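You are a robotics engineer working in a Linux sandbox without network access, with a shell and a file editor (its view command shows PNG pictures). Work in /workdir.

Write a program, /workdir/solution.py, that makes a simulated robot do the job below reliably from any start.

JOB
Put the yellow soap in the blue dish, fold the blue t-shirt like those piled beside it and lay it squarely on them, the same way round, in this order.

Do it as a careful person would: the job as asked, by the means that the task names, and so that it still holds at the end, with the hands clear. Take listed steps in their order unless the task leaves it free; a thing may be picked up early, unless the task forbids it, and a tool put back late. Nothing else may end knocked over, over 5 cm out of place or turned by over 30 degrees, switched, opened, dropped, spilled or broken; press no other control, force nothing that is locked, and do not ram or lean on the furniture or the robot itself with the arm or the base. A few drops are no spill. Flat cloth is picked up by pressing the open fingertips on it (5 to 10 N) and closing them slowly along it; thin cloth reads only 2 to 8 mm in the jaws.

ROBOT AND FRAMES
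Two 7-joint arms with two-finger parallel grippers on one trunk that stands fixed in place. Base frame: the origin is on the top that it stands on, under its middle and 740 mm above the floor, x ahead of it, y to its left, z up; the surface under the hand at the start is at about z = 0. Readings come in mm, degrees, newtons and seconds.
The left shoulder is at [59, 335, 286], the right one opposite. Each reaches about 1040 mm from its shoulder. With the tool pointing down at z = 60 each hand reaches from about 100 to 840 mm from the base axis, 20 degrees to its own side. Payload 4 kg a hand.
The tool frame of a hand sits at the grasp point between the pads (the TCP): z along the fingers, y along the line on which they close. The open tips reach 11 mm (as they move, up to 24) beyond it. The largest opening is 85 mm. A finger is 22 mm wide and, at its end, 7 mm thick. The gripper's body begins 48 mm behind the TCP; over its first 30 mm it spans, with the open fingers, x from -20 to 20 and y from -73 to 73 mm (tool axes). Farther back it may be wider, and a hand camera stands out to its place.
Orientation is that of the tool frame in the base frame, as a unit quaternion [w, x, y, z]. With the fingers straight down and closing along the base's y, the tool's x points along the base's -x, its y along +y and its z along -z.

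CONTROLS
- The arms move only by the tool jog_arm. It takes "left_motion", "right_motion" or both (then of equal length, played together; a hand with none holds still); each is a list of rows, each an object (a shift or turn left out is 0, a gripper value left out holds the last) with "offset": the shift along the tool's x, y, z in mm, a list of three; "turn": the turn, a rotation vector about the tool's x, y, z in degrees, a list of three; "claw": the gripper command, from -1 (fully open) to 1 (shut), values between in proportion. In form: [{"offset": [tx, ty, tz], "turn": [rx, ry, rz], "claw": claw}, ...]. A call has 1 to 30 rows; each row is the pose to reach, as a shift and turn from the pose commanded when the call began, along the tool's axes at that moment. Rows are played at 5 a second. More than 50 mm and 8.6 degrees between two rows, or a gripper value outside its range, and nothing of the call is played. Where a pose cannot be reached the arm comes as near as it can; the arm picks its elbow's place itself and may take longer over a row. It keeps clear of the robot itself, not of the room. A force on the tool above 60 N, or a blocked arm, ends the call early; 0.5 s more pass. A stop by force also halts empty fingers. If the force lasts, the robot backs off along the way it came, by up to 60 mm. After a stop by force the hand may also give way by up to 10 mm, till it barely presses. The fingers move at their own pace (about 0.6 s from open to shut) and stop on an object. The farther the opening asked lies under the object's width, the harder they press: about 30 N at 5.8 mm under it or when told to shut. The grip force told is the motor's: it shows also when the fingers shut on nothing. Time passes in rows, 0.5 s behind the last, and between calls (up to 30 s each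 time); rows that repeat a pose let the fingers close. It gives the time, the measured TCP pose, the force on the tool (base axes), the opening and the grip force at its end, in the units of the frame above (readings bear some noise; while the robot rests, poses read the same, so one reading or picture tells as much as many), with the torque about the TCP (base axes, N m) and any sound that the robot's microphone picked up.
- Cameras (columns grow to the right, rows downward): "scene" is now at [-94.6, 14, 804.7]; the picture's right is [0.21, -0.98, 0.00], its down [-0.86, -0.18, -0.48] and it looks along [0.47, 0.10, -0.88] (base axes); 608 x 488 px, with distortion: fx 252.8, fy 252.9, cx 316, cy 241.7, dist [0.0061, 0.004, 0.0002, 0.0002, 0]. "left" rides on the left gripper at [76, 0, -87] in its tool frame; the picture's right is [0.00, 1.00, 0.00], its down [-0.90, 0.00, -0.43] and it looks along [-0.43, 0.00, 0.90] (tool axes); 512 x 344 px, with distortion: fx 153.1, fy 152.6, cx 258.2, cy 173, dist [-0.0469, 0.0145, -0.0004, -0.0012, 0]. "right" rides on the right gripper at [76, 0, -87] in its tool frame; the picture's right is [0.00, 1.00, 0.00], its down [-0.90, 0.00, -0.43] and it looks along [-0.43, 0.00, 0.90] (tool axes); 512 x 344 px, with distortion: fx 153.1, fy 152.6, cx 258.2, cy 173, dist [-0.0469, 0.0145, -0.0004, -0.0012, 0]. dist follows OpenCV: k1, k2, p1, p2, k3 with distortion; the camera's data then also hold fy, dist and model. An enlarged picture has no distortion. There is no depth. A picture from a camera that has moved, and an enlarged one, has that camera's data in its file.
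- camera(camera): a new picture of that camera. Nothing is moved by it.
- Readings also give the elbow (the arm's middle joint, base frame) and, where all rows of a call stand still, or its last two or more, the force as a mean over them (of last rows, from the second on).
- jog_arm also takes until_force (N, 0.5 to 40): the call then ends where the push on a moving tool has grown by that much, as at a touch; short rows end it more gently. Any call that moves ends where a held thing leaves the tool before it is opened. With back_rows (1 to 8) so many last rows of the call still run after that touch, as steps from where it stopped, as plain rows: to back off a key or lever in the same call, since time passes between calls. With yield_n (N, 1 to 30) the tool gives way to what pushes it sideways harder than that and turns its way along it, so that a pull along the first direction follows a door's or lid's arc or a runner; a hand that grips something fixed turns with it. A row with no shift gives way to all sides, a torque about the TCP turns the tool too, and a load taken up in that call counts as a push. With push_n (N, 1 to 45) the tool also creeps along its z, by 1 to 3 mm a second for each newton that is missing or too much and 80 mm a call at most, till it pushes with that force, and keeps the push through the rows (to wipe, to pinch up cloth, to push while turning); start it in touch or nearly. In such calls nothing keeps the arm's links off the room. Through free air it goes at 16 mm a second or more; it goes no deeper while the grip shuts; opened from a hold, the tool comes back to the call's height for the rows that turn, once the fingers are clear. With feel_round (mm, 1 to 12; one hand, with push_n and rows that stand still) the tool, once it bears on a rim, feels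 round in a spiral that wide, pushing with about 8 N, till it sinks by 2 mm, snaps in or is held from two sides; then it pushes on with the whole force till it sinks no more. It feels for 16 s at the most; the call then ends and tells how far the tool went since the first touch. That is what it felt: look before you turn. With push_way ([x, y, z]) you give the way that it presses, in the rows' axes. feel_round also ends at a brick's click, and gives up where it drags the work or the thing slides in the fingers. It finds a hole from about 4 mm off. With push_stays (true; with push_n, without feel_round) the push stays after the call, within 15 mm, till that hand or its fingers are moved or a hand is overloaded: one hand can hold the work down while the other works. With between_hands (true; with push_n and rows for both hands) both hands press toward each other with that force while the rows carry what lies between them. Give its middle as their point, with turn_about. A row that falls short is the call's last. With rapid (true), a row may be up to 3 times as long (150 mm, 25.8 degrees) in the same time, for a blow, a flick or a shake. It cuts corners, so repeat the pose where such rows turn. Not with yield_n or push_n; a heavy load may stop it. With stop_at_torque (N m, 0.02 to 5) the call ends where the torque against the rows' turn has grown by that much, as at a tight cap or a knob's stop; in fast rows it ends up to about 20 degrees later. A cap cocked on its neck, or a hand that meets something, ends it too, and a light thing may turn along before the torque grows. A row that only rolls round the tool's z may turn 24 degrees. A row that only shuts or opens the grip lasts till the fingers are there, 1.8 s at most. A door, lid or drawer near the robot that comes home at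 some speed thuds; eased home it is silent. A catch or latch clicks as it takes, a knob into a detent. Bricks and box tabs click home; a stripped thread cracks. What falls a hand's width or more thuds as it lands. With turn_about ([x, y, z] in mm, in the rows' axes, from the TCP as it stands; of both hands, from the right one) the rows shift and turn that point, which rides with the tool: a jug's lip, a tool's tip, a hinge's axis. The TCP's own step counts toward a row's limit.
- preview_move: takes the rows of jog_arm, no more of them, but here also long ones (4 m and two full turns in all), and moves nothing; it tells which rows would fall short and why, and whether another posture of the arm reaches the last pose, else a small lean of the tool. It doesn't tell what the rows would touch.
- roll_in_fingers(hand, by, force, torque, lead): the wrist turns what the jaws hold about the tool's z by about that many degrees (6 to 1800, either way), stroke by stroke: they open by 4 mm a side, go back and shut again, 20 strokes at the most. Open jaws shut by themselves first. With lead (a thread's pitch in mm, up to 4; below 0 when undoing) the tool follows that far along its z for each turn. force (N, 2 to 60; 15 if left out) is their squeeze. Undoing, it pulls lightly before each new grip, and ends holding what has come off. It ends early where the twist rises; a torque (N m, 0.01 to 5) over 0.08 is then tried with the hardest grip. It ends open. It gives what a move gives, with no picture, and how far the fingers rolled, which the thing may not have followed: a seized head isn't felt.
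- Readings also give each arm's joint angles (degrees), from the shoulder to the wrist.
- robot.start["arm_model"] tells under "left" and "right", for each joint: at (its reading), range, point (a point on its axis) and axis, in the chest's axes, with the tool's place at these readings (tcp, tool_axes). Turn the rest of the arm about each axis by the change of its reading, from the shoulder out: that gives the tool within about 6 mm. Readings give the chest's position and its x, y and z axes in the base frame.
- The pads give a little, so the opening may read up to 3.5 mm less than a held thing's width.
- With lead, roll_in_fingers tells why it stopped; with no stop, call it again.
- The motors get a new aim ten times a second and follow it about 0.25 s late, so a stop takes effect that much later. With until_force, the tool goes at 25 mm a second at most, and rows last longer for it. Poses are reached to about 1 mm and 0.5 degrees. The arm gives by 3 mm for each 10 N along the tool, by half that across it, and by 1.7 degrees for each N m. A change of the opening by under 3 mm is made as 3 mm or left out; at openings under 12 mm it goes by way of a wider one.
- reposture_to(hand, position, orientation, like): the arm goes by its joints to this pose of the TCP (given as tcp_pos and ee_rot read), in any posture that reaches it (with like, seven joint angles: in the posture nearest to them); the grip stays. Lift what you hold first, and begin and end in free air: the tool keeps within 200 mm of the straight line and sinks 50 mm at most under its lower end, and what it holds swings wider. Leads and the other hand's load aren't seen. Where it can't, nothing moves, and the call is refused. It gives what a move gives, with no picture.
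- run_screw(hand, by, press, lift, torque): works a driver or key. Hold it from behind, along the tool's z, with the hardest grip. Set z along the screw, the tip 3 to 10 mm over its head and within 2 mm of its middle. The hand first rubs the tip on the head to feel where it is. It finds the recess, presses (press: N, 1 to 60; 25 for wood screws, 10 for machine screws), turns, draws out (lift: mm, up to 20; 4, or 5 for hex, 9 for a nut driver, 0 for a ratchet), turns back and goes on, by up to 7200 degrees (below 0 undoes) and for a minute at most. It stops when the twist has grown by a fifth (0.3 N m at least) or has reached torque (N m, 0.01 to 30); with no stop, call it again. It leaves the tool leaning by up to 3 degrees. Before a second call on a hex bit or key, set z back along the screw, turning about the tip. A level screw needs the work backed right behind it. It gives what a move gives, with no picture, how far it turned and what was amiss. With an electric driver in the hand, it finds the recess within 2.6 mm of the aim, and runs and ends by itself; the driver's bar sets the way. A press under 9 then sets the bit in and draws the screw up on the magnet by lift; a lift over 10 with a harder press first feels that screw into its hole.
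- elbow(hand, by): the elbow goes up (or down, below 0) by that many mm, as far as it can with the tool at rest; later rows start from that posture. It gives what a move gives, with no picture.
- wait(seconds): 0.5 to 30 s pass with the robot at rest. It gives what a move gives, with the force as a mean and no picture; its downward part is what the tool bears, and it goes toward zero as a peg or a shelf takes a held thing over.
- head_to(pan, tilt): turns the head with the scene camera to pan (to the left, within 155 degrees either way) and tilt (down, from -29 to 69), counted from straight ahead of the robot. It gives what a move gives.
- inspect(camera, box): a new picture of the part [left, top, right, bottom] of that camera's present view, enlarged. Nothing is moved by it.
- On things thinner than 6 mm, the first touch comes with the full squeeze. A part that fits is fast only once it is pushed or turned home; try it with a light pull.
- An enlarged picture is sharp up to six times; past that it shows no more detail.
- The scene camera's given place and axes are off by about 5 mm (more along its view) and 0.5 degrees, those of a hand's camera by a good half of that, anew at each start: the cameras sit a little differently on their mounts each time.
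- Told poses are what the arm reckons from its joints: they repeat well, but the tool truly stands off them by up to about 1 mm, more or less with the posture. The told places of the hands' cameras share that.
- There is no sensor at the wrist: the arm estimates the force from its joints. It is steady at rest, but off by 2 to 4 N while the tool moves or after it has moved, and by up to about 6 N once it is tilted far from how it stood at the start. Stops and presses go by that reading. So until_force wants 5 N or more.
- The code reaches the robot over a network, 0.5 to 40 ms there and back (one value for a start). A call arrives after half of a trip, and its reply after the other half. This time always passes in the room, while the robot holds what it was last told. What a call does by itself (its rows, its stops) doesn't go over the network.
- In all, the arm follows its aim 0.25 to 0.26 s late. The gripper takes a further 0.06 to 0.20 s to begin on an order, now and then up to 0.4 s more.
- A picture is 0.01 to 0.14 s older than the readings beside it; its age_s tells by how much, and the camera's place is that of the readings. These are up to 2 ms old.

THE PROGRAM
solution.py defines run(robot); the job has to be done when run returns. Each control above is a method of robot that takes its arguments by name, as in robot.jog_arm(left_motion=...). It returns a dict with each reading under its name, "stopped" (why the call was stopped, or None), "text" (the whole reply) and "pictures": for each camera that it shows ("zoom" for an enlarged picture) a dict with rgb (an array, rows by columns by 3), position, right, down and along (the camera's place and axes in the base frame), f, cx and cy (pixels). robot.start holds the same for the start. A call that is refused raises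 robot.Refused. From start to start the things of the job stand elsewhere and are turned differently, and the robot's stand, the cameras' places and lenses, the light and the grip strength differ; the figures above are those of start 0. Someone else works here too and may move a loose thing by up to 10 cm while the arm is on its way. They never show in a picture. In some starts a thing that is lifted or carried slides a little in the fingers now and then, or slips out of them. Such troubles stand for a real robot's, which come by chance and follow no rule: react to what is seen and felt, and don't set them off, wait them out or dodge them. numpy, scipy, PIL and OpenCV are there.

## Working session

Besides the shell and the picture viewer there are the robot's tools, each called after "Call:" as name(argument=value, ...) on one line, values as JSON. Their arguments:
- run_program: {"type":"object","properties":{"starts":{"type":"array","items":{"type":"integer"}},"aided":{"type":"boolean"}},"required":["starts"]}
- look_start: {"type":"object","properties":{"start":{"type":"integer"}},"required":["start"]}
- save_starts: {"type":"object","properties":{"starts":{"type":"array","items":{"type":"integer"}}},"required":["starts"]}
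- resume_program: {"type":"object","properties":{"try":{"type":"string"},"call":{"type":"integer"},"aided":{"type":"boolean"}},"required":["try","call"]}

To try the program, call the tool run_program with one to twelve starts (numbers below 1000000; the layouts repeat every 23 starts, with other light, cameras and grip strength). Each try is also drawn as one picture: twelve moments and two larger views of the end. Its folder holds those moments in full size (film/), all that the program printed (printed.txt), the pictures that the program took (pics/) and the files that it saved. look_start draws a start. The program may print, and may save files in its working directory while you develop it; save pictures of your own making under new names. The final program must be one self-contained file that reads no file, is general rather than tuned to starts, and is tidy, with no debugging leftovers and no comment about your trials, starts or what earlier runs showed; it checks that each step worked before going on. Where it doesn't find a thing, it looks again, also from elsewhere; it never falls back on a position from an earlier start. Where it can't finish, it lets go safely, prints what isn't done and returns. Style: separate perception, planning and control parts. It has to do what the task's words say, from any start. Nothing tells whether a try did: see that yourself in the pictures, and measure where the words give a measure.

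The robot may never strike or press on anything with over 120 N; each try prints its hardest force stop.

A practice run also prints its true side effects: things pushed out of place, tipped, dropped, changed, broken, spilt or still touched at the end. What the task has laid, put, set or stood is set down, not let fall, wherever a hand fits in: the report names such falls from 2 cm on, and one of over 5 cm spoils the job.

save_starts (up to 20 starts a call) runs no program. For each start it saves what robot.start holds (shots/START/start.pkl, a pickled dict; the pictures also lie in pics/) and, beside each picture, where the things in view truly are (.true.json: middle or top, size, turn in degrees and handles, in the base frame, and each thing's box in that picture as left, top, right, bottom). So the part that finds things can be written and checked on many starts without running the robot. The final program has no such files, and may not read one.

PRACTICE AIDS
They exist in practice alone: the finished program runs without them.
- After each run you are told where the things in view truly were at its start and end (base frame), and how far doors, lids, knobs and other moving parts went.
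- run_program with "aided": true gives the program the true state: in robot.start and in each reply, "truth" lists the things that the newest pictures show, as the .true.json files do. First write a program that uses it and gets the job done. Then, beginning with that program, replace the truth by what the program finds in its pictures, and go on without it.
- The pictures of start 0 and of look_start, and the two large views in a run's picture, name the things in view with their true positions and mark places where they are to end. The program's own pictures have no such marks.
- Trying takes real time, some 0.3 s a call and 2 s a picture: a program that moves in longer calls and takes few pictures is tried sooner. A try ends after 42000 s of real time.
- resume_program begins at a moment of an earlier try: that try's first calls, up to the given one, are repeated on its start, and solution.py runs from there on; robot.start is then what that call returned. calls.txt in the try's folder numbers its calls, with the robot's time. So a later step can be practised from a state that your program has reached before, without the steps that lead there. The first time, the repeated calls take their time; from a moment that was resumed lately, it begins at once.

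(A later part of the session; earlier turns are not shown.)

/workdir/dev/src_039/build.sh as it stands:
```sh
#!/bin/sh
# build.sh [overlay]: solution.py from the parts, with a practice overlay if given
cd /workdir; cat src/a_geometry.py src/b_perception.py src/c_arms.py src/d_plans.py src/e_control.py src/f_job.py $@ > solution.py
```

```bash
cd /workdir; src/build.sh; md5sum solution.py; cat src/d_plans.py
```

```text
7069b688b84a492ca60193c2404e8b8c  solution.py


# ======================================================================== planning: the moves

@dataclass(frozen=True)
class Pinch:
    """How an edge of cloth is taken and put down."""
    opening: float      # of the fingers as they come down astride the edge
    inset: float        # of the inner finger from the edge
    thickness: float    # of the cloth under the inner finger
    tilt: float         # of the fingers, so that the outer one reaches the table and catches every layer
    landing: float      # height of the fingertips over the support when they let go
    pitch: float        # of the fingers, back toward the cloth, when they let go
    release: tuple      # way ahead, rise and opening: the trailing finger lays the edge flat and leaves


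WIPE = ((0, 0, 0), (0, 0, 16), (12, 0, 40), (45, 0, 40), (35, 20, 40), (35, 85, 40))
SLIP_OUT = ((0, 0, 0), (0, 0, 16), (12, 3, 40), (20, 10, 40), (45, 12, 40), (38, 30, 40), (38, 85, 40))
SIDE_PINCH = Pinch(opening=40, inset=28, thickness=3, tilt=4.5, landing=12, pitch=0, release=WIPE)
HEM_PINCH = Pinch(opening=52, inset=38, thickness=7, tilt=7, landing=24, pitch=0, release=WIPE)
PACKET_PINCH = Pinch(opening=54, inset=38, thickness=10, tilt=0, landing=18, pitch=30, release=SLIP_OUT)
HOVER = 100.0
SPREAD, HEM_TAPER = 4.5, 5.5
HEM_MARGIN, COLLAR_ROOM, HANDS_APART = 30.0, 128.0, 142.0
PACKET_MARGIN, PACKET_STUB, PACKET_LEAN, PACKET_DRAG = 55.0, 22.0, 38.0, 13.0
CARRY_RISE, LAY_RISE, ROUND_FINGERTIP = 48.0, 19.0, 16.0
PAST_COLUMN, OVER_PILE = 250.0, 30.0


@dataclass
class ClothPath:
    """One hand's poses for each stage of a move of cloth."""
    reach: list
    pinch: list
    lift: list
    carry: list
    release: list

    def outline(self):
        return self.reach + self.lift + self.carry + self.release


def descent(touch):
    return [touch.shifted(HOVER * UP), touch.shifted(20 * UP), touch]


def edge_grip(edge, outward, pinch, fingers=-UP):
    """Come down astride the edge, and close slowly toward the inner finger."""
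    lower_corner, tilt = 11 * np.linalg.norm(fingers[:2]), turn(np.cross(UP, outward), pinch.tilt)
    middle = flat(edge) + outward * (pinch.opening / 2 - pinch.inset) + (pinch.thickness + 2 + lower_corner) * UP
    touch = fingertip_pose(middle, tilt.apply(outward), pinch.opening, tilt.apply(fingers))
    openings = [pinch.opening, *np.linspace(pinch.opening, 13, round((pinch.opening - 9) / 4)), 0, 0, 0]
    shifts = np.linspace(0, pinch.opening / 2 - 2, len(openings) + 1)[1:]
    return descent(touch), [touch.shifted(-outward * shift, opening) for shift, opening in zip(shifts, openings)]


def plan_flap(edge, outward, crease, toward_flap, pinch, drag):
    """Take the edge, pull the cloth by `drag`, and lay the edge down at its mirror image across the crease."""
    reach, closing = edge_grip(edge, outward, pinch)
    held = flat(edge) - outward * pinch.inset + drag
    radius = (held - drag - crease) @ toward_flap
    swing = 2 * wrap(azimuth(toward_flap) - azimuth(outward))
    lift = [fingertip_pose(held + shift + (pinch.thickness + 7) * UP, outward, 0) for shift in (-drag, 0)]
    carry = []
    for share in np.linspace(0, 1, 7)[1:]:
        cos, sin = math.cos(share * math.pi), math.sin(share * math.pi)
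        slack = radius / (abs(cos) ** 1.3 + abs(sin) ** 1.3) ** (1 / 1.3)
        tip = held + toward_flap * (slack * cos - radius) + (pinch.landing + 0.9 * slack * sin) * UP
        back = turn(UP, swing * share).apply(outward)
        pitch = turn(np.cross(back, UP), pinch.pitch * share)
        carry.append(fingertip_pose(tip, pitch.apply(back), 0, pitch.apply(-UP)))
    release = [carry[-1].shifted(rise * UP - ahead * toward_flap, opening) for ahead, rise, opening in pinch.release]
    return ClothPath(reach, closing, lift, carry, release)


def plan_side_fold(hem_corner, cuff, crease, side, drag):
    """The hand on that side takes the hem's corner, and the other one reaches across for the sleeve.

    What lies folded already is left alone. The hem goes in a little farther, so that it will lie hidden.
    """
    outward = side * crease.across
    near = 'left' if outward[1] > 0 else 'right'
    grips = {near: (hem_corner, crease.origin - HEM_TAPER * outward), OTHER[near]: (cuff, crease.origin)}
    return {hand: plan_flap(edge.point, edge.outward, line, outward, SIDE_PINCH, drag)
            for hand, (edge, line) in grips.items() if edge and (edge.point - line) @ outward > SIDE_PINCH.inset + 10}


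def plan_hem_fold(strip, outline, swing=0.0):
    """Both hands take the hem, draw the collar away from the robot, and lay the hem on it.

    `swing` is the angle by which the strip has turned about the hands in being drawn.
    """
    collar, held = strip.local(outline)[:, 0].min(), strip.length / 2 - HEM_PINCH.inset
    drag = max(COLLAR_ROOM - strip.point(collar, 0)[0], 10) * strip.along
    swung = Frame(strip.point(held, 0), strip.yaw + swing)
    paths = {}
    for hand in HANDS:
        v = SIDE[hand] * max(strip.width / 2 - HEM_MARGIN, HANDS_APART / 2)
        hem = end_of(outline, strip, v)
        crease = swung.point((hem + collar) / 2 - held, v)
        paths[hand] = plan_flap(strip.point(hem, v), strip.along, crease, swung.along, HEM_PINCH, drag)
    return paths


def plan_turn(packet, goal, angle):
    """Open fingers come down on the packet's middle, and slide it to the goal as they turn."""
    touch = fingertip_pose(packet.point(0, 0, packet.top), packet.across, FULL_OPENING)
    slide = [Pose(touch.position + flat(goal - packet.origin) * share, turn(UP, angle * share) * touch.rotation)
             for share in np.linspace(0, 1, 7)[1:]]
    return ClothPath(descent(touch), [], [], [touch] * 5 + slide, [slide[-1].shifted(HOVER * UP)])


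def finger_way(frame, lean, pitch):
    """Fingers leaned from straight down toward the frame's left, and pitched toward its back."""
    lean, pitch = np.radians(lean), np.radians(pitch)
    return (np.multiply.outer(np.sin(lean), frame.across) - np.multiply.outer(np.cos(lean) * np.sin(pitch), frame.along)
            - np.multiply.outer(np.cos(lean) * np.cos(pitch), UP))


def reaching_pose(arms, hand, tip, frame, lean, pitch):
    """The hold on an edge across the frame that is nearest to this lean and pitch and within the arm's reach."""
    leans, pitches = (grid.ravel() for grid in np.meshgrid(np.arange(-74, 76, 2.0), np.arange(-50, 82, 2.0)))
    ways = finger_way(frame, leans, pitches)
    wrists = tip - (HAND_LENGTH + 24) * ways
    shoulder, other_column = arms[hand].shoulder, arms[OTHER[hand]].shoulder[:2]
    span = np.linalg.norm(wrists - shoulder, axis=1)
    links = np.concatenate([np.linspace(tip - 90 * ways, wrists, 6), np.linspace(wrists, shoulder, 12)])
    to_column = np.linalg.norm(links[..., :2] - other_column, axis=-1).min(axis=0)
    lack = np.maximum([span - (UPPER_ARM + FOREARM - 25), 290 - span, 135 - to_column, tip[2] + 90 - wrists[:, 2]], 0)
    best = np.argmin(200 * lack.sum(axis=0) + (leans - lean) ** 2 + 0.4 * (pitches - pitch) ** 2)
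    return fingertip_pose(tip, -turn(frame.across, pitches[best]).apply(frame.along), 0, ways[best])


def plan_lay(arms, hand, packet, outline, pile):
    """Lift the packet by the folded edge at its back, and lay it on the pile from the collar on.

    That turns it over. The hands come down on a slant, so that the collar trails and the cloth is taut at the end.
    The hand that is farther from the pile leans, to reach past the other arm. Where it cannot pitch back as it
    should, the cloth runs round its trailing finger: so it stops short, and rises as it opens.
    """
    pinch, pile_side = PACKET_PINCH, np.sign(pile.origin[1])
    lean = 0.0 if SIDE[hand] == pile_side else pile_side * PACKET_LEAN
    v = SIDE[hand] * (packet.width / 2 - PACKET_MARGIN)
    edge, hang = end_of(outline, packet, v, -1), packet.length - PACKET_STUB
    high, low = pile.top + hang + CARRY_RISE, pile.top + pinch.landing + 11 * math.sin(math.radians(abs(lean)))
    first, last = -packet.length / 2 - PACKET_DRAG, packet.length / 2 - PACKET_STUB
    past_column = Frame(flat(arms['left'].shoulder) * [1, pile_side, 0] + [PAST_COLUMN, 0, 0],
                        packet.yaw + wrap(pile.yaw - packet.yaw) / 2)

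    def held(frame, u, z, pitch=0.0):
        return reaching_pose(arms, hand, frame.point(u, v, z), frame, lean, pitch)

    reach, closing = edge_grip(packet.point(edge, v), -packet.along, pinch, finger_way(packet, lean, 0))
    lift, *carry = [held(packet, edge + pinch.inset + hang * ahead, z)
                    for ahead, z in ((0, 30), (0.15, 30 + 0.45 * hang), (0.3, 30 + 0.85 * hang), (0.3, high))]
    carry += [held(past_column, 0, high), held(pile, OVER_PILE, high), *[held(pile, first, high)] * 7]
    pitch_lost = math.sin(math.radians(pinch.pitch)) - held(pile, last, low, pinch.pitch).rotation.apply([0, 1, 0])[2]
    last -= ROUND_FINGERTIP * pitch_lost
    slant = np.linspace((first, pile.top + hang + LAY_RISE, 0), (last, low, pinch.pitch), 7)
    carry += [held(pile, *place) for place in slant]
    release = [replace(held(pile, last + ahead, low + rise + pitch_lost * opening / 2, pinch.pitch), opening=opening)
               for ahead, rise, opening in pinch.release]
    return ClothPath(reach, closing, [lift], carry, release)


SOAP_GRIP_HEIGHT, SOAP_LIFT = 6.0, 46.0


def soap_hold(box, height, width):
    """The hold on a bar of this width that lies as the box does, with the fingertips at this height."""
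    return replace(fingertip_pose(box.point(0, 0, height), -box.across, width), opening=0)


def soap_lift(soap, dish, pile):
    """How far to lift the bar: little, but enough for the things on the way."""
    passes_pile = pile.outside(np.linspace(soap.origin, dish.origin, 20)).min() < soap.length / 2 + 15
    return max(SOAP_LIFT, passes_pile * (pile.top + 12))
```

```bash
cd /workdir; cat src/a_geometry.py src/c_arms.py
```

```text
"""Put the soap in the dish, fold the t-shirt and lay it on the pile.

The parts, in order: geometry, perception, planning, control, and the steps of the job.
Lengths are in mm and angles in degrees, in the base frame; the table top is z = 0.
"""
import contextlib
import itertools
import math
from dataclasses import dataclass, replace

import cv2
import numpy as np
from scipy.spatial.transform import Rotation

HANDS = ('left', 'right')
SIDE = {'left': 1, 'right': -1}
OTHER = {'left': 'right', 'right': 'left'}
FULL_OPENING = 85.0


class Failure(Exception):
    """A step of the job cannot be done."""


# ======================================================================== geometry

UP = np.array([0.0, 0.0, 1.0])


def flat(point):
    return np.array([point[0], point[1], 0.0])


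def unit(vector):
    return np.asarray(vector, float) / np.linalg.norm(vector)


def heading(angle):
    return np.array([math.cos(math.radians(angle)), math.sin(math.radians(angle)), 0.0])


def azimuth(vector):
    return math.degrees(math.atan2(vector[1], vector[0]))


def wrap(angle, period=360.0):
    return (angle + period / 2) % period - period / 2


def turn(axis, angle):
    return Rotation.from_rotvec(np.asarray(axis, float) * angle, degrees=True)


@dataclass
class Frame:
    """Axes on the table: u runs along the yaw and v to the left of it."""
    origin: np.ndarray
    yaw: float

    @property
    def along(self):
        return heading(self.yaw)

    @property
    def across(self):
        return heading(self.yaw + 90)

    def point(self, u, v, z=0.0):
        return flat(self.origin) + u * self.along + v * self.across + z * UP

    def local(self, points):
        return (np.asarray(points)[..., :2] - self.origin[:2]) @ np.array([self.along[:2], self.across[:2]]).T

    def extents(self, points):
        """The least and the greatest (u, v) of the points."""
        return np.percentile(self.local(points), [0, 100], axis=0)


@dataclass
class Box(Frame):
    """A rectangle about the origin, with the height of its top."""
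    length: float = 0.0
    width: float = 0.0
    top: float = 0.0

    def outside(self, points):
        """How far the points lie outside the rectangle; negative inside it."""
        return (np.abs(self.local(points)) - [self.length / 2, self.width / 2]).max(axis=-1)

    def facing(self, yaw):
        """The same rectangle, its axis reversed if that brings it nearer to this yaw."""
        return replace(self, yaw=yaw + wrap(self.yaw - yaw, 180))


@dataclass
class Pose:
    """A pose of the TCP, with the opening to ask for (None keeps the last)."""
    position: np.ndarray
    rotation: Rotation
    opening: float = None

    def shifted(self, shift, opening=None):
        return Pose(self.position + shift, self.rotation, self.opening if opening is None else opening)

    def angle_to(self, other):
        return math.degrees((self.rotation.inv() * other.rotation).magnitude())

    def flipped(self):
        """The same grip with the two fingers exchanged."""
        return replace(self, rotation=self.rotation * turn(UP, 180))


def fingertip_pose(tip, closing, opening, pointing=-UP):
    """The pose that has the middle of the fingertips at `tip`, closing along `closing`."""
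    x = unit(np.cross(closing, pointing))
    rotation = Rotation.from_matrix(np.array([x, np.cross(pointing, x), pointing]).T)
    beyond_tcp = 24.3 - 13.3 * (opening / FULL_OPENING) ** 2.2
    return Pose(tip - beyond_tcp * pointing, rotation, opening)


def in_steps(starts, paths, step, step_turn=8.0):
    """Cut the hands' paths (equally many poses each) into rows that are played together."""
    rows = {hand: [] for hand in paths}
    now = dict(starts)
    for goals in zip(*paths.values()):
        legs = {hand: (goal, goal.position - now[hand].position,
                       (now[hand].rotation.inv() * goal.rotation).as_rotvec(degrees=True))
                for hand, goal in zip(paths, goals)}
        count = max(1, *(math.ceil(max(np.linalg.norm(shift) / step, np.linalg.norm(twist) / step_turn))
                         for _, shift, twist in legs.values()))
        for hand, (goal, shift, twist) in legs.items():
            rows[hand] += [Pose(now[hand].position + shift * k / count,
                                now[hand].rotation * turn(twist, k / count), goal.opening)
                           for k in range(1, count + 1)]
            now[hand] = goal
    return rows


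# ======================================================================== planning: the arms

UPPER_ARM, FOREARM, HAND_LENGTH = 420.8, 314.3, 309.6
CAMERA_OFFSET = np.array([76.0, 0.0, -87.0])
GRIPPER_BALLS = np.array([[0, 25, -65], [0, -25, -65], [76, 0, -95], [55, 0, -155], [0, 0, 0]])
BALL_RADII = np.array([50.0] * 5 + [46] * 8 + [42] * 7 + [44] * 5 + [40, 40, 32, 36, 22])
COLUMN, LINKS, WRIST_ON, CAMERA_BALLS = slice(0, 5), slice(5, 25), slice(20, None), slice(27, 29)
MAST, MAST_RADIUS = np.array([-30.0, 0.0]), 40.0
BACK_LIMIT = -150.0
SWIVELS = (-70, -50, -30, -10, 10, 30, 50, 70)
LIMIT_WEIGHTS = np.array([2, 3, 2, 8, 2, 3, 2])
TRAVEL_HEIGHT, SAFE_ROOM = 120.0, 20.0


def axis_turn(axis, angle):
    x, y, z = axis
    cross = np.array([[0, -z, y], [z, 0, -x], [-y, x, 0]])
    return np.eye(3) + math.sin(angle) * cross + (1 - math.cos(angle)) * cross @ cross


def euler_zyz(matrix, sign):
    return (math.atan2(sign * matrix[1, 2], sign * matrix[0, 2]), sign * math.acos(np.clip(matrix[2, 2], -1, 1)),
            math.atan2(sign * matrix[2, 1], -sign * matrix[2, 0]))


class Arm:
    """One arm's kinematics, and its shape as a string of balls."""

    def __init__(self, start, hand):
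        model = start['arm_model'][hand]
        axes, chest = np.array(start['chest axes'], float).T, np.array(start['chest position'], float)
        self.at, self.range = np.array(model['at']), np.array(model['range'])
        self.points = np.array(model['point']) @ axes.T + chest
        self.axes = np.array([unit(axes @ axis) for axis in model['axis']])
        self.tcp, self.tool = axes @ model['tcp'] + chest, axes @ np.array(model['tool_axes']).T
        self.shoulder = flat(self.points[0]) + UP * self.points[1][2]

    def forward(self, joints):
        """The TCP, the tool's axes, and a point and the axis of each joint."""
        rotation, shift, points, axes = np.eye(3), np.zeros(3), [], []
        for point, axis, angle in zip(self.points, self.axes, np.radians(joints - self.at)):
            points.append(rotation @ point + shift)
            axes.append(rotation @ axis)
            step = axis_turn(axis, angle)
            shift, rotation = shift + rotation @ (point - step @ point), rotation @ step
        return rotation @ self.tcp + shift, rotation @ self.tool, np.array(points), np.array(axes)

    def solve(self, joints, pose):
        """The joint angles for the pose that are nearest to the given ones, and whether they reach it."""
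        joints, goal = np.array(joints, float), pose.rotation.as_matrix()
        for _ in range(12):
            tcp, tool, points, axes = self.forward(joints)
            error = np.r_[(pose.position - tcp) / 300, Rotation.from_matrix(goal @ tool.T).as_rotvec()]
            if np.abs(error).max() < 1e-3:
                return joints, True
            jacobian = np.vstack([np.cross(axes, tcp - points).T / 300, axes.T])
            step = jacobian.T @ np.linalg.solve(jacobian @ jacobian.T + 1e-4 * np.eye(6), error)
            joints += np.degrees(step * min(1, 0.3 / np.abs(step).max()))
        return joints, False

    def posture(self, pose, swivel):
        """Joint angles for the pose, the elbow swung outward from straight up by `swivel`."""
        sense, tool = -self.axes[0][2], pose.rotation.as_matrix()
        to_wrist = pose.position - tool[:, 2] * HAND_LENGTH - self.shoulder
        line, span = unit(to_wrist), np.clip(np.linalg.norm(to_wrist), 200, UPPER_ARM + FOREARM - 1)
        bend = turn(line, -sense * swivel).apply(unit(UP - line * line[2]))
        ahead = (UPPER_ARM ** 2 - FOREARM ** 2 + span ** 2) / (2 * span)
        upper = (line * ahead + bend * math.sqrt(UPPER_ARM ** 2 - ahead ** 2)) / UPPER_ARM
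        fore = (line * span - upper * UPPER_ARM) / FOREARM
        hinge = unit(np.cross(upper, fore))
        q1, q2, q3 = euler_zyz(np.c_[np.cross(hinge, upper), hinge, upper], 1 if upper[:2] @ line[:2] > -0.25 else -1)
        wrist = np.c_[np.cross(hinge, fore), hinge, fore].T @ tool @ np.diag([-1.0, -1, 1])
        q5, q6, q7 = euler_zyz(wrist, 1 if abs(euler_zyz(wrist, 1)[0]) <= 1.7 else -1)
        q4 = math.acos(np.clip(upper @ fore, -1, 1))
        return self.solve(np.degrees([-sense * q1, q2, sense * q3, q4, sense * q5, q6, sense * q7]), pose)[0]

    def balls(self, joints):
        tcp, tool, points, _ = self.forward(joints)
        shoulder, elbow, wrist = points[1], points[3], points[5]
        return np.vstack([np.linspace(flat(shoulder), shoulder, 5), np.linspace(shoulder, elbow, 9)[1:],
                          np.linspace(elbow, wrist, 9)[1:-1], np.linspace(wrist, tcp - 110 * tool[:, 2], 5),
                          tcp + GRIPPER_BALLS @ tool.T])

    def sweep(self, joints, path):
        """Follow the path from these joint angles as the arm's controller would. Gives None where it cannot."""
        track, room = [], math.inf
        for pose in path:
            joints, reached = self.solve(joints, pose)
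            track.append(joints)
            to_limit = np.minimum(joints - self.range[:, 0], self.range[:, 1] - joints) * LIMIT_WEIGHTS
            room = min(room, to_limit.min())
            if room < -40 or not reached:
                return None
        balls = np.array([self.balls(joints) for joints in track])
        return Sweep(path, track, balls, min(room, room_around(balls)))

    def trip(self, joints, pose, goal):
        """The way to the start of the goal's sweep. The posture is changed on arrival, or first if that is safer."""
        path = self.swing(pose, goal.path[0])
        trips = []
        for known, order in ((joints, 1), (goal.joints[0], -1)):
            if sweep := self.sweep(known, path[::order]):
                track = sweep.joints[::order]
                changes = np.vstack([np.linspace(joints, track[0], 5), np.linspace(track[-1], goal.joints[0], 5)])
                balls = np.concatenate([sweep.balls, [self.balls(between) for between in changes]])
                trips.append(Sweep(path, track, balls, min(sweep.room, room_around(balls))))
                if trips[-1].room > SAFE_ROOM:
                    break
        blind = Sweep(path, [joints], np.array([self.balls(joints), goal.balls[0]]), -math.inf)
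        return max(trips, key=lambda trip: trip.room, default=blind)

    def polar(self, pose):
        """A pose as radius, azimuth and height about the shoulder, the tool's spin, and its lean (a vector)."""
        offset = pose.position - flat(self.shoulder)
        local = turn(UP, -azimuth(offset)) * pose.rotation
        fingers = local.apply(UP)
        lean = np.cross(-UP, fingers)
        lean *= math.degrees(math.acos(np.clip(-fingers[2], -1, 1))) / max(np.linalg.norm(lean), 1e-9)
        spin = azimuth((turn(lean, -1) * local).apply([1, 0, 0]))
        return np.r_[np.linalg.norm(offset[:2]), azimuth(offset), offset[2], spin, lean]

    def swing(self, start, goal):
        """A way through the air, round the shoulder, that keeps the last joint within its range."""
        first, last = self.polar(start), self.polar(goal)
        count = 2 + int(np.abs((last - first) / [38, 4.5, 38, 7, 7, 7, 7]).max())
        return [Pose(flat(self.shoulder) + radius * heading(angle) + max(height, TRAVEL_HEIGHT) * UP,
                     turn(UP, angle) * turn(lean, 1) * turn(UP, spin) * turn([1, 0, 0], 180), goal.opening)
                for radius, angle, height, spin, *lean in np.linspace(first, last, count)] + [goal]


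@dataclass
class Sweep:
    """A path, the joint angles and balls along it, and the least room left on the way."""
    path: list
    joints: list
    balls: np.ndarray
    room: float


def gap(first, second, first_part=slice(None), second_part=slice(None)):
    """The least room between two strings of balls, moment by moment."""
    distance = np.linalg.norm(first[..., first_part, None, :] - second[..., None, second_part, :], axis=-1)
    return (distance - BALL_RADII[first_part, None] - BALL_RADII[second_part]).min()


def room_around(balls):
    """The least room that an arm leaves to the table, the wall behind it, the head's mast and its own column."""
    to_mast = np.linalg.norm(balls[..., :2] - MAST, axis=-1) - BALL_RADII - MAST_RADIUS
    to_table, to_wall = balls[..., 2] - BALL_RADII, balls[..., 0] - BALL_RADII - BACK_LIMIT
    return min(to_mast.min(), to_wall.min(), to_table[:, LINKS].min(), to_table[:, CAMERA_BALLS].min(),
               gap(balls, balls, COLUMN, WRIST_ON))


def choose_postures(arms, joints, paths, may_flip=True):
    """For paths that are played together, the finger order and elbow of each arm that leave the most room."""
    options = []
    for hand, path in in_steps({hand: path[0] for hand, path in paths.items()}, paths, 60.0, 12.0).items():
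        arm = arms[hand]
        ways = [path, [pose.flipped() for pose in path]] if may_flip else [path]
        options.append([(sweep, 0.1 * abs(swivel - 10) + 0.03 * np.abs(sweep.joints[0] - joints[hand]).max())
                        for way in ways if abs(arm.polar(way[0])[3]) < 150
                        for swivel in SWIVELS if (sweep := arm.sweep(arm.posture(way[0], swivel), way))])
    best, best_score, best_room = None, -math.inf, -math.inf
    for (first, first_cost), (second, second_cost) in itertools.product(*options):
        room = min(first.room, second.room, gap(first.balls, second.balls))
        score = min(room, 60) - first_cost - second_cost
        if score > best_score:
            best, best_score, best_room = dict(zip(paths, (first, second))), score, room
    return best, best_room


def choose_trips(arms, joints, poses, sweeps):
    """The arms' ways to the starts of their sweeps, in the better order, and the room left between the arms."""
    trips = {hand: arms[hand].trip(joints[hand], poses[hand], sweeps[hand]) for hand in HANDS}
    rooms = {(first, second): min(gap(trips[first].balls, arms[second].balls(joints[second])),
                                  gap(trips[second].balls, sweeps[first].balls[0]))
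             for first, second in itertools.permutations(HANDS)}
    order = max(rooms, key=rooms.get)
    room = min(rooms[order], *(trip.room + SAFE_ROOM for trip in trips.values()))
    return {hand: trips[hand] for hand in order}, room


def camera_pose(arm, spot, height, facing=None):
    """The pose that has the hand's camera at this height, with the spot in the middle of its free view."""
    ahead = heading(azimuth(spot - arm.shoulder) if facing is None else facing)
    position = flat(spot) + (0.08 * height - CAMERA_OFFSET[0]) * ahead + (height + CAMERA_OFFSET[2]) * UP
    return Pose(position, turn(UP, azimuth(ahead)) * turn([1, 0, 0], 180), FULL_OPENING)


def rest_pose(arm):
    return camera_pose(arm, flat(arm.shoulder) + [380, 0.35 * arm.shoulder[1], 0], 320)
```

```bash
cd /workdir; cat src/e_control.py src/f_job.py
```

```text
# ======================================================================== control

MAX_ROWS = 30
POSTURE_TOLERANCE = 6.0
PINCH_PRESS, TURN_PRESS = 7.0, 10.0
OUT_OF_REACH = 'a pose was out of reach'


class Rig:
    """The robot's controls, in terms of poses in the base frame."""

    def __init__(self, robot):
        self.robot, self.readings = robot, robot.start
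        self.arms = {hand: Arm(robot.start, hand) for hand in HANDS}
        self.camera_errors = {}

    def pose(self, hand):
        w, x, y, z = self.readings[hand + '_ee_rot']
        return Pose(np.array(self.readings[hand + '_tcp_pos'], float), Rotation.from_quat([x, y, z, w]))

    def poses(self):
        return {hand: self.pose(hand) for hand in HANDS}

    def joints(self):
        return {hand: np.array(self.readings[hand + '_joint angles'], float) for hand in HANDS}

    def opening(self, hand):
        return self.readings[hand + '_grip_width']

    def view(self, hand, height):
        """What this hand's camera sees now, as a top view of the plane at this height."""
        balls = [ball for other, joints in self.joints().items()
                 for ball in list(zip(self.arms[other].balls(joints), BALL_RADII))[:20 if other == hand else None]]
        picture = self.robot.camera(camera=hand)['pictures'][hand]
        error = self.pose(hand).rotation.apply(self.camera_errors.get(hand, np.zeros(3)))
        return TopView({**picture, 'position': picture['position'] - error}, balls, height)

    def overview(self, height):
        """What the head's camera sees now, as a top view of the plane at this height."""
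        return TopView(self.robot.camera(camera='scene')['pictures']['scene'], [], height, WHOLE_PICTURE)

    def row(self, hand, goal):
        start = self.pose(hand)
        back = start.rotation.inv()
        row = {'offset': back.apply(goal.position - start.position).tolist(),
               'turn': (back * goal.rotation).as_rotvec(degrees=True).tolist()}
        if goal.opening is not None:
            row['claw'] = float(np.clip(1 - 2 * goal.opening / FULL_OPENING, -1, 1))
        return row

    def move(self, paths, step=45.0, **options):
        """Take the hands along their paths together. Gives why they were stopped, or None."""
        rows = in_steps(self.poses(), paths, step)
        while count := len(next(iter(rows.values()))):
            count = math.ceil(count / math.ceil(count / MAX_ROWS))
            motions = {hand + '_motion': [self.row(hand, pose) for pose in rows[hand][:count]] for hand in rows}
            self.readings = self.robot.jog_arm(**motions, **options)
            if self.readings['stopped']:
                return self.readings['stopped']
            miss = max(np.linalg.norm(self.pose(hand).position - rows[hand][count - 1].position) for hand in rows)
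            if miss > 20 and 'push_n' not in options:
                return OUT_OF_REACH
            rows = in_steps(self.poses(), {hand: rows[hand][count:] for hand in rows}, 49.0, 8.5)
        return None

    def must_move(self, paths, step=45.0):
        if stopped := self.move(paths, step):
            raise Failure(stopped)

    def lift_clear(self):
        """Raise the hands that are low, straight up."""
        for _ in range(3):
            low = {hand: [pose.shifted((TRAVEL_HEIGHT - pose.position[2]) * UP)]
                   for hand, pose in self.poses().items() if pose.position[2] < TRAVEL_HEIGHT - 15}
            if low:
                self.move(low)

    def take_posture(self, hand, pose, joints):
        if np.abs(self.joints()[hand] - joints).max() > POSTURE_TOLERANCE:
            x, y, z, w = pose.rotation.as_quat().tolist()
            with contextlib.suppress(self.robot.Refused):
                self.readings = self.robot.reposture_to(hand=hand, position=pose.position.tolist(),
                                                        orientation=[w, x, y, z], like=joints.tolist())

    def travel(self, hand, trip, sweep):
        """Take one hand through the air to the start of its sweep. Tells whether it is ready to follow it."""
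        now, goal = self.pose(hand), sweep.path[0]
        if np.linalg.norm(now.position - goal.position) > 3 or now.angle_to(goal) > 2:
            self.take_posture(hand, trip.path[0], trip.joints[0])
            self.move({hand: trip.path + [goal]}, 49.0)
        self.take_posture(hand, goal, sweep.joints[0])
        ahead = self.arms[hand].sweep(self.joints()[hand], sweep.path)
        return (np.linalg.norm(self.pose(hand).position - goal.position) < 8
                and ahead is not None and ahead.room > min(sweep.room - SAFE_ROOM, 0))

    def approach(self, paths, may_flip=True):
        """Bring the hands to the starts of their paths, a hand without one to rest."""
        count = len(next(iter(paths.values())))
        paths = {hand: paths.get(hand) or [rest_pose(self.arms[hand])] * count for hand in HANDS}
        self.lift_clear()
        sweeps, room = choose_postures(self.arms, self.joints(), paths, may_flip)
        if room < -10:
            raise Failure('the arms cannot reach there')
        for attempt in range(3):
            trips, way = choose_trips(self.arms, self.joints(), self.poses(), sweeps)
            if attempt or way < min(SAFE_ROOM, room - 5):
                self.withdraw()
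                trips, _ = choose_trips(self.arms, self.joints(), self.poses(), sweeps)
            if all(self.travel(hand, trip, sweeps[hand]) for hand, trip in trips.items()):
                return
        raise Failure('the arms found no way there')

    def withdraw(self):
        """Take both hands to their places of rest."""
        self.lift_clear()
        paths = {hand: [rest_pose(self.arms[hand])] for hand in HANDS}
        sweeps, _ = choose_postures(self.arms, self.joints(), paths, may_flip=False)
        if sweeps is None:
            raise Failure('the arms cannot reach their places of rest')
        for hand, trip in choose_trips(self.arms, self.joints(), self.poses(), sweeps)[0].items():
            self.travel(hand, trip, sweeps[hand])

    def look(self, hand, spot, distance, height, facing=None):
        """A top view of the plane at this height, from this far above the spot."""
        self.approach({hand: [camera_pose(self.arms[hand], spot, height + distance, facing)]}, may_flip=False)
        return self.view(hand, height)

    def feel_down(self, hand, depth, step=4.0):
        """Lower the hand by this much at most. Tells whether it met something."""
        return self.move({hand: [self.pose(hand).shifted(-depth * UP)]}, step, until_force=6) is not None

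    def let_go(self, hands=HANDS, opening=60.0):
        """Open the fingers where they are, and go up."""
        self.move({hand: [self.pose(hand).shifted(0, max(opening, self.opening(hand)))] * 2 for hand in hands})
        self.lift_clear()

    def set_down(self):
        """Lower whatever a hand still holds until it rests, and let go of it."""
        holding = [hand for hand in HANDS if self.opening(hand) > 1.0 and self.readings[hand + '_finger_force'] > 1.5]
        if holding:
            depth = min(self.pose(hand).position[2] for hand in holding) - 30
            self.move({hand: [self.pose(hand).shifted(-max(depth, 0) * UP)] for hand in holding}, 5.0, until_force=6)
            self.let_go(holding)

    def stage(self, paths, name):
        """The poses of this stage of a move of cloth, with the fingers in the order in which they are now."""
        stages = {hand: getattr(path, name) for hand, path in paths.items()}
        return {hand: [pose.flipped() for pose in poses] if poses[0].angle_to(self.pose(hand)) > 90 else poses
                for hand, poses in stages.items()}

    def holds_cloth(self, hand):
        return 1.0 < self.opening(hand) < 25.0

    def reach_cloth(self, paths):
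        """Bring the fingertips down on the cloth."""
        self.approach({hand: path.outline() for hand, path in paths.items()})
        self.must_move(self.stage(paths, 'reach'), 30.0)

    def take_cloth(self, paths):
        """Pinch the cloth and lift it a little. Unless every hand then has a good hold, all let go again."""
        self.move(self.stage(paths, 'pinch'), push_n=PINCH_PRESS)
        if all(map(self.holds_cloth, paths)):
            self.carry(self.stage(paths, 'lift'))
        if all(map(self.holds_cloth, paths)):
            return True
        self.let_go(paths)
        return False

    def put_cloth(self, paths):
        self.carry(self.stage(paths, 'carry'))
        if any(map(self.holds_cloth, paths)):
            self.move(self.stage(paths, 'release'), 25.0)
        else:
            self.let_go(paths)

    def move_cloth(self, paths):
        self.reach_cloth(paths)
        if self.take_cloth(paths):
            self.put_cloth(paths)

    def carry(self, paths):
        """Follow the paths for as long as a hand holds the cloth, leaving out poses that cannot be reached."""
        while stopped := self.move(paths, 35.0):
            holding = [hand for hand in paths if self.holds_cloth(hand)]
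            if not holding:
                return
            if len(holding) == len(paths) and stopped != OUT_OF_REACH:
                raise Failure(stopped)
            done = 1 + np.argmin([np.linalg.norm(pose.position - self.pose(holding[0]).position)
                                  for pose in paths[holding[0]]])
            if done == len(paths[holding[0]]):
                return
            paths = {hand: path[done:] for hand, path in paths.items()}

    def slide_cloth(self, paths):
        """Press the open fingertips on the cloth, and take it along over the table."""
        self.reach_cloth(paths)
        self.move(self.stage(paths, 'carry'), push_n=TURN_PRESS)
        self.lift_clear()


# ======================================================================== the job

LOOKOUTS = ((340, 470), (320, 0), (340, -470), (180, 640), (430, 230), (430, -230), (180, -640))
LOOKOUT_HEIGHT, LOOKING_REACH, PILE_DISTANCE = 500.0, 520.0, 350.0
LARGEST_CAMERA_ERROR = 15.0
TRIES, SOAP_TRIES = 4, 12


def hand_for(spot):
    return 'left' if spot[1] > 180 else 'right'


class Job:
    def __init__(self, robot):
        self.rig = Rig(robot)
        self.survey = []
        self.pile = self.cloth = self.shirt_yaw = self.hem_line = None

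    # ------------------------------------------------------------ looking

    def leads(self, find, height, hint):
        """Places worth a close look: the hint, then what pictures from high up show, the earlier ones first."""
        if hint is not None:
            yield hint
        fresh = (self.look_out(np.array([*spot, 0.0])) for spot in LOOKOUTS)
        for view in itertools.chain(list(self.survey), fresh):
            if sighting := find(view.at(height)):
                yield sighting.box.origin

    def look_out(self, spot):
        self.survey.insert(0, self.rig.look(hand_for(spot), spot, LOOKOUT_HEIGHT, 0.0))
        return self.survey[0]

    def viewer(self, spot):
        """The hand to look at the spot with: the one whose camera is calibrated, if it can get there."""
        return next((hand for hand in self.rig.camera_errors
                     if np.linalg.norm(flat(spot - self.rig.arms[hand].shoulder)) < LOOKING_REACH), hand_for(spot))

    def locate(self, name, find, height, distance, hint=None, facing=None):
        """See the whole thing from right above it."""
        for spot in self.leads(find, height, hint):
            for attempt in range(3):
                try:
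                    view = self.rig.look(self.viewer(spot), spot, distance * (1 + 0.07 * attempt), height, facing)
                except Failure:
                    break
                if (sighting := find(view)) is None:
                    break
                if sighting.patch.whole and np.linalg.norm(sighting.box.origin - flat(spot)) < 0.25 * distance:
                    return sighting
                spot = sighting.box.origin
        raise Failure(f'the {name} was not found')

    def locate_pile(self):
        height = self.pile.top if self.pile else PILE_GUESS
        sighting = self.locate('pile', find_pile, height - PILE_EDGE, PILE_DISTANCE, self.pile and self.pile.origin)
        self.pile = replace(sighting.box, top=height)
        return sighting

    def locate_cloth(self, height, distance, hint=None, facing=0.0):
        self.cloth = self.locate('blue t-shirt', find_cloth, height, distance, hint, facing)
        return self.cloth.patch

    def measure_pile(self):
        """Find the pile, and feel how high it is."""
        sighting = self.locate_pile()
        hand, spot = hand_for(self.pile.origin), self.pile.point(0.2 * self.pile.length, 0)
        above = fingertip_pose(spot + (PILE_GUESS + 45) * UP, np.cross(spot - self.rig.arms[hand].shoulder, UP), 0)
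        self.rig.approach({hand: [above.shifted(60 * UP), above]})
        self.rig.must_move({hand: [replace(self.rig.pose(hand), position=above.position)]})
        if not self.rig.feel_down(hand, PILE_GUESS + 40):
            raise Failure('the top of the pile was not felt')
        top = self.rig.pose(hand).position[2] - above.position[2] + PILE_GUESS + 45
        self.pile = replace((find_pile(sighting.view.at(top - PILE_EDGE)) or sighting).box, top=top)

    def calibrate_camera(self):
        """Two looks at the pile, the hand turned opposite ways, disagree by twice the error in the camera's place."""
        spot, hand = self.pile.origin, hand_for(self.pile.origin)
        outward = azimuth(spot - self.rig.arms[hand].shoulder)
        with contextlib.suppress(Failure):
            first, second = (find_pile(self.rig.look(hand, spot, PILE_DISTANCE, self.pile.top - PILE_EDGE, facing))
                             for facing in (outward + 90, outward - 90))
            if first and second and first.patch.whole and second.patch.whole:
                error = (second.box.origin - first.box.origin) / 2
                if np.linalg.norm(error) < LARGEST_CAMERA_ERROR:
                    self.rig.camera_errors[hand] = self.rig.pose(hand).rotation.inv().apply(error)

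    # ------------------------------------------------------------ the soap

    def put_soap_in_dish(self):
        self.measure_pile()
        self.calibrate_camera()
        dish_spot = soap_spot = None
        for _ in range(SOAP_TRIES):
            dish = self.locate('dish', find_dish, DISH_TOP, 210, dish_spot)
            if soap_lies_in(dish):
                return
            if nearby := find_soap(dish.view.at(SOAP_TOP)):
                soap_spot = nearby.box.origin
            soap = self.locate('soap', find_soap, SOAP_TOP, 200, soap_spot).box
            dish_spot, soap_spot = dish.box.origin, soap.origin
            hand = hand_for(soap.origin)
            outward = azimuth(dish_spot - self.rig.arms[hand].shoulder)
            dish = dish.box.facing(outward + np.clip(wrap(azimuth(dish_spot - soap_spot) - outward), -45, 45))
            if soap := self.pick_soap(hand, soap.facing(outward + wrap(dish.yaw - outward) / 2), dish):
                self.place_soap(hand, soap, dish)
        raise Failure('the soap did not come to lie in the dish')

    def pick_soap(self, hand, soap, dish):
        """Gives where the bar lay, if it is now in the fingers."""
        rig = self.rig
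        rig.approach({hand: [camera_pose(rig.arms[hand], soap.origin, 210, soap.yaw)]}, may_flip=False)
        rig.must_move({hand: [camera_pose(rig.arms[hand], soap.origin, 175, soap.yaw)] * 2})
        again = find_soap(rig.view(hand, SOAP_TOP))
        if again is None or not again.patch.whole or abs(wrap(again.box.yaw - soap.yaw, 180)) > 30:
            return None
        soap = again.box.facing(soap.yaw)
        opening = min(soap.width + (12 if dish.outside(soap.origin) < 10 else 24), FULL_OPENING)
        rig.must_move({hand: [replace(soap_hold(soap, height, soap.width), opening=opening) for height in (70, 48)]})
        rig.feel_down(hand, 48 - SOAP_GRIP_HEIGHT)
        rig.move({hand: [rig.pose(hand).shifted(0, 0)] * 2})
        if not 0.5 * soap.width < rig.opening(hand) < soap.width + 8:
            rig.let_go([hand], opening)
            return None
        return soap

    def place_soap(self, hand, soap, dish):
        """Carry the bar low, see that the dish is still there, and feel the bar down into it, or else back."""
        rig, width = self.rig, self.rig.opening(hand)
        gripped = rig.pose(hand).position[2] - soap_hold(soap, 0, width).position[2]
        high = gripped + soap_lift(soap, dish, self.pile)
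        short_of_dish = soap_hold(dish, high, width).shifted(-(CAMERA_OFFSET[0] + 5) * dish.along)
        if not rig.move({hand: [soap_hold(soap, high, width), short_of_dish, short_of_dish]}, 30.0):
            goal = dish if dish_is_at(rig.view(hand, DISH_TOP), dish) else soap
            rig.move({hand: [soap_hold(goal, high, width), soap_hold(goal, gripped + 32, width)]}, 25.0)
        if rig.opening(hand) > width - 10:
            rig.feel_down(hand, rig.pose(hand).position[2] - soap_hold(dish, 2, width).position[2], 3.0)
        rig.let_go([hand], width + 9)

    # ------------------------------------------------------------ the shirt

    def fold_shirt(self):
        self.fold_sides()
        self.fold_hem()

    def fold_sides(self):
        """Fold both sides in, to a little under the pile's width, as the folds spread when the shirt is lifted.

        The first fold also draws the shirt in between the arms.
        """
        outline = self.locate_cloth(3, 540).outline
        yaw = mirror_axis(outline)
        left, right = (side_edge(outline, Frame(np.zeros(3), yaw), side) for side in (1, -1))
        body = Frame((left.origin + right.origin) / 2, left.yaw + wrap(right.yaw - left.yaw) / 2)
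        self.shirt_yaw, self.hem_line = body.yaw, body.origin[0]
        neck = body.point(body.local(outline)[:, 0].min(), 0)
        first = -1 if neck[1] > 0 else 1
        flap = body.local(left.origin)[1] - (self.pile.width - SPREAD) / 2
        self.fold_side(first, flap, first * 10 - neck[1])
        self.fold_side(-first, flap, 0.0)

    def fold_side(self, side, flap, drag):
        """Fold in a flap this wide, having drawn the shirt to the left by `drag`."""
        def edge_on(which):
            edge = side_edge(self.cloth.patch.outline, Frame(np.zeros(3), self.shirt_yaw), which)
            return Frame(edge.point(-self.pile.length, 0), edge.yaw)

        near, far = edge_on(side), edge_on(-side)
        remaining, skew = far.local(near.origin)[1] - side * flap, wrap(near.yaw - far.yaw)
        goal = far.origin[1] + drag
        for _ in range(TRIES):
            outline, far = self.cloth.patch.outline, edge_on(-side)
            shift = np.array([0, goal - far.origin[1] if drag else 0, 0])
            corner, cuff = find_hem_corner(outline, self.shirt_yaw, side), find_cuff(outline, self.shirt_yaw, side)
            paths = plan_side_fold(corner, cuff, Frame(far.point(0, remaining), far.yaw + skew), side, shift)
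            if not paths:
                return
            self.rig.move_cloth(paths)
            self.locate_cloth(6, 540, far.point(0, remaining / 2) + shift)
        raise Failure('a side of the shirt did not stay folded')

    def fold_hem(self):
        """Fold the strip in half. The head's camera tells how it swings as it is drawn ahead, before the fold."""
        for _ in range(TRIES):
            strip, outline = fit_box(self.cloth.patch, self.shirt_yaw), self.cloth.patch.outline
            paths = plan_hem_fold(strip, outline)
            self.rig.reach_cloth(paths)
            before = self.rig.overview(8)
            if self.rig.take_cloth(paths):
                self.rig.put_cloth(plan_hem_fold(strip, outline, find_swing(before, self.rig.overview(8), strip)))
            outline = self.locate_cloth(12, 380, strip.point(-strip.length / 8, 0)).outline
            self.shirt_yaw = strip.yaw
            if np.ptp(strip.local(outline)[:, 0]) < 1.4 * self.pile.length:
                return
        raise Failure('the hem did not stay folded')

    def pile_shirt(self):
        self.turn_packet()
        pile = self.lay_packet()
        if fault := find_fault(self.cloth, pile):
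            raise Failure(fault)

    def turn_packet(self):
        """Turn the folded shirt on the table, so that its folded edge faces the robot."""
        hand = OTHER[hand_for(self.pile.origin)]
        packet = fit_packet(self.cloth.patch, self.shirt_yaw)
        goal = np.array([self.hem_line - packet.length / 2 - 10, 100 * np.sign(self.pile.origin[1]), 0])
        angle = -SIDE[hand] * 180 - packet.yaw
        for _ in range(TRIES):
            self.rig.slide_cloth({hand: plan_turn(packet, goal, angle)})
            packet = fit_packet(self.locate_cloth(12, 380, goal), -0.1 * angle)
            angle, self.shirt_yaw = -packet.yaw, packet.yaw
            if abs(angle) < 15 and np.linalg.norm(packet.origin - goal) < 40:
                return
        raise Failure('the folded shirt could not be turned')

    def lay_packet(self):
        """Take the folded shirt over to the pile. Gives the last sighting of the bare pile."""
        for _ in range(TRIES):
            pile = self.locate_pile()
            packet, outline = fit_packet(self.cloth.patch, self.shirt_yaw), self.cloth.patch.outline
            self.rig.move_cloth({hand: plan_lay(self.rig.arms, hand, packet, outline, self.pile) for hand in HANDS})
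            self.locate_cloth(self.pile.top + 16, 330, self.pile.origin, facing=None)
            if self.pile.outside(self.cloth.box.origin) < 0:
                return pile
            left_behind = fit_packet(self.locate_cloth(12, 380, packet.origin), packet.yaw)
            if np.linalg.norm(left_behind.origin - packet.origin) > 50:
                raise Failure('the folded shirt slipped out on the way')
        raise Failure('the folded shirt could not be gripped')


def run(robot):
    job = Job(robot)
    steps = [('putting the soap in the dish', job.put_soap_in_dish), ('folding the t-shirt', job.fold_shirt),
             ('laying the t-shirt squarely on the pile', job.pile_shirt)]
    try:
        while steps:
            steps[0][1]()
            steps.pop(0)
    except (Failure, robot.Refused) as why:
        print(f"Not done: {', '.join(name for name, _ in steps)} ({why}).")
    finally:
        for tidy_up in (job.rig.set_down, job.rig.withdraw):
            with contextlib.suppress(Failure, robot.Refused):
                tidy_up()
```

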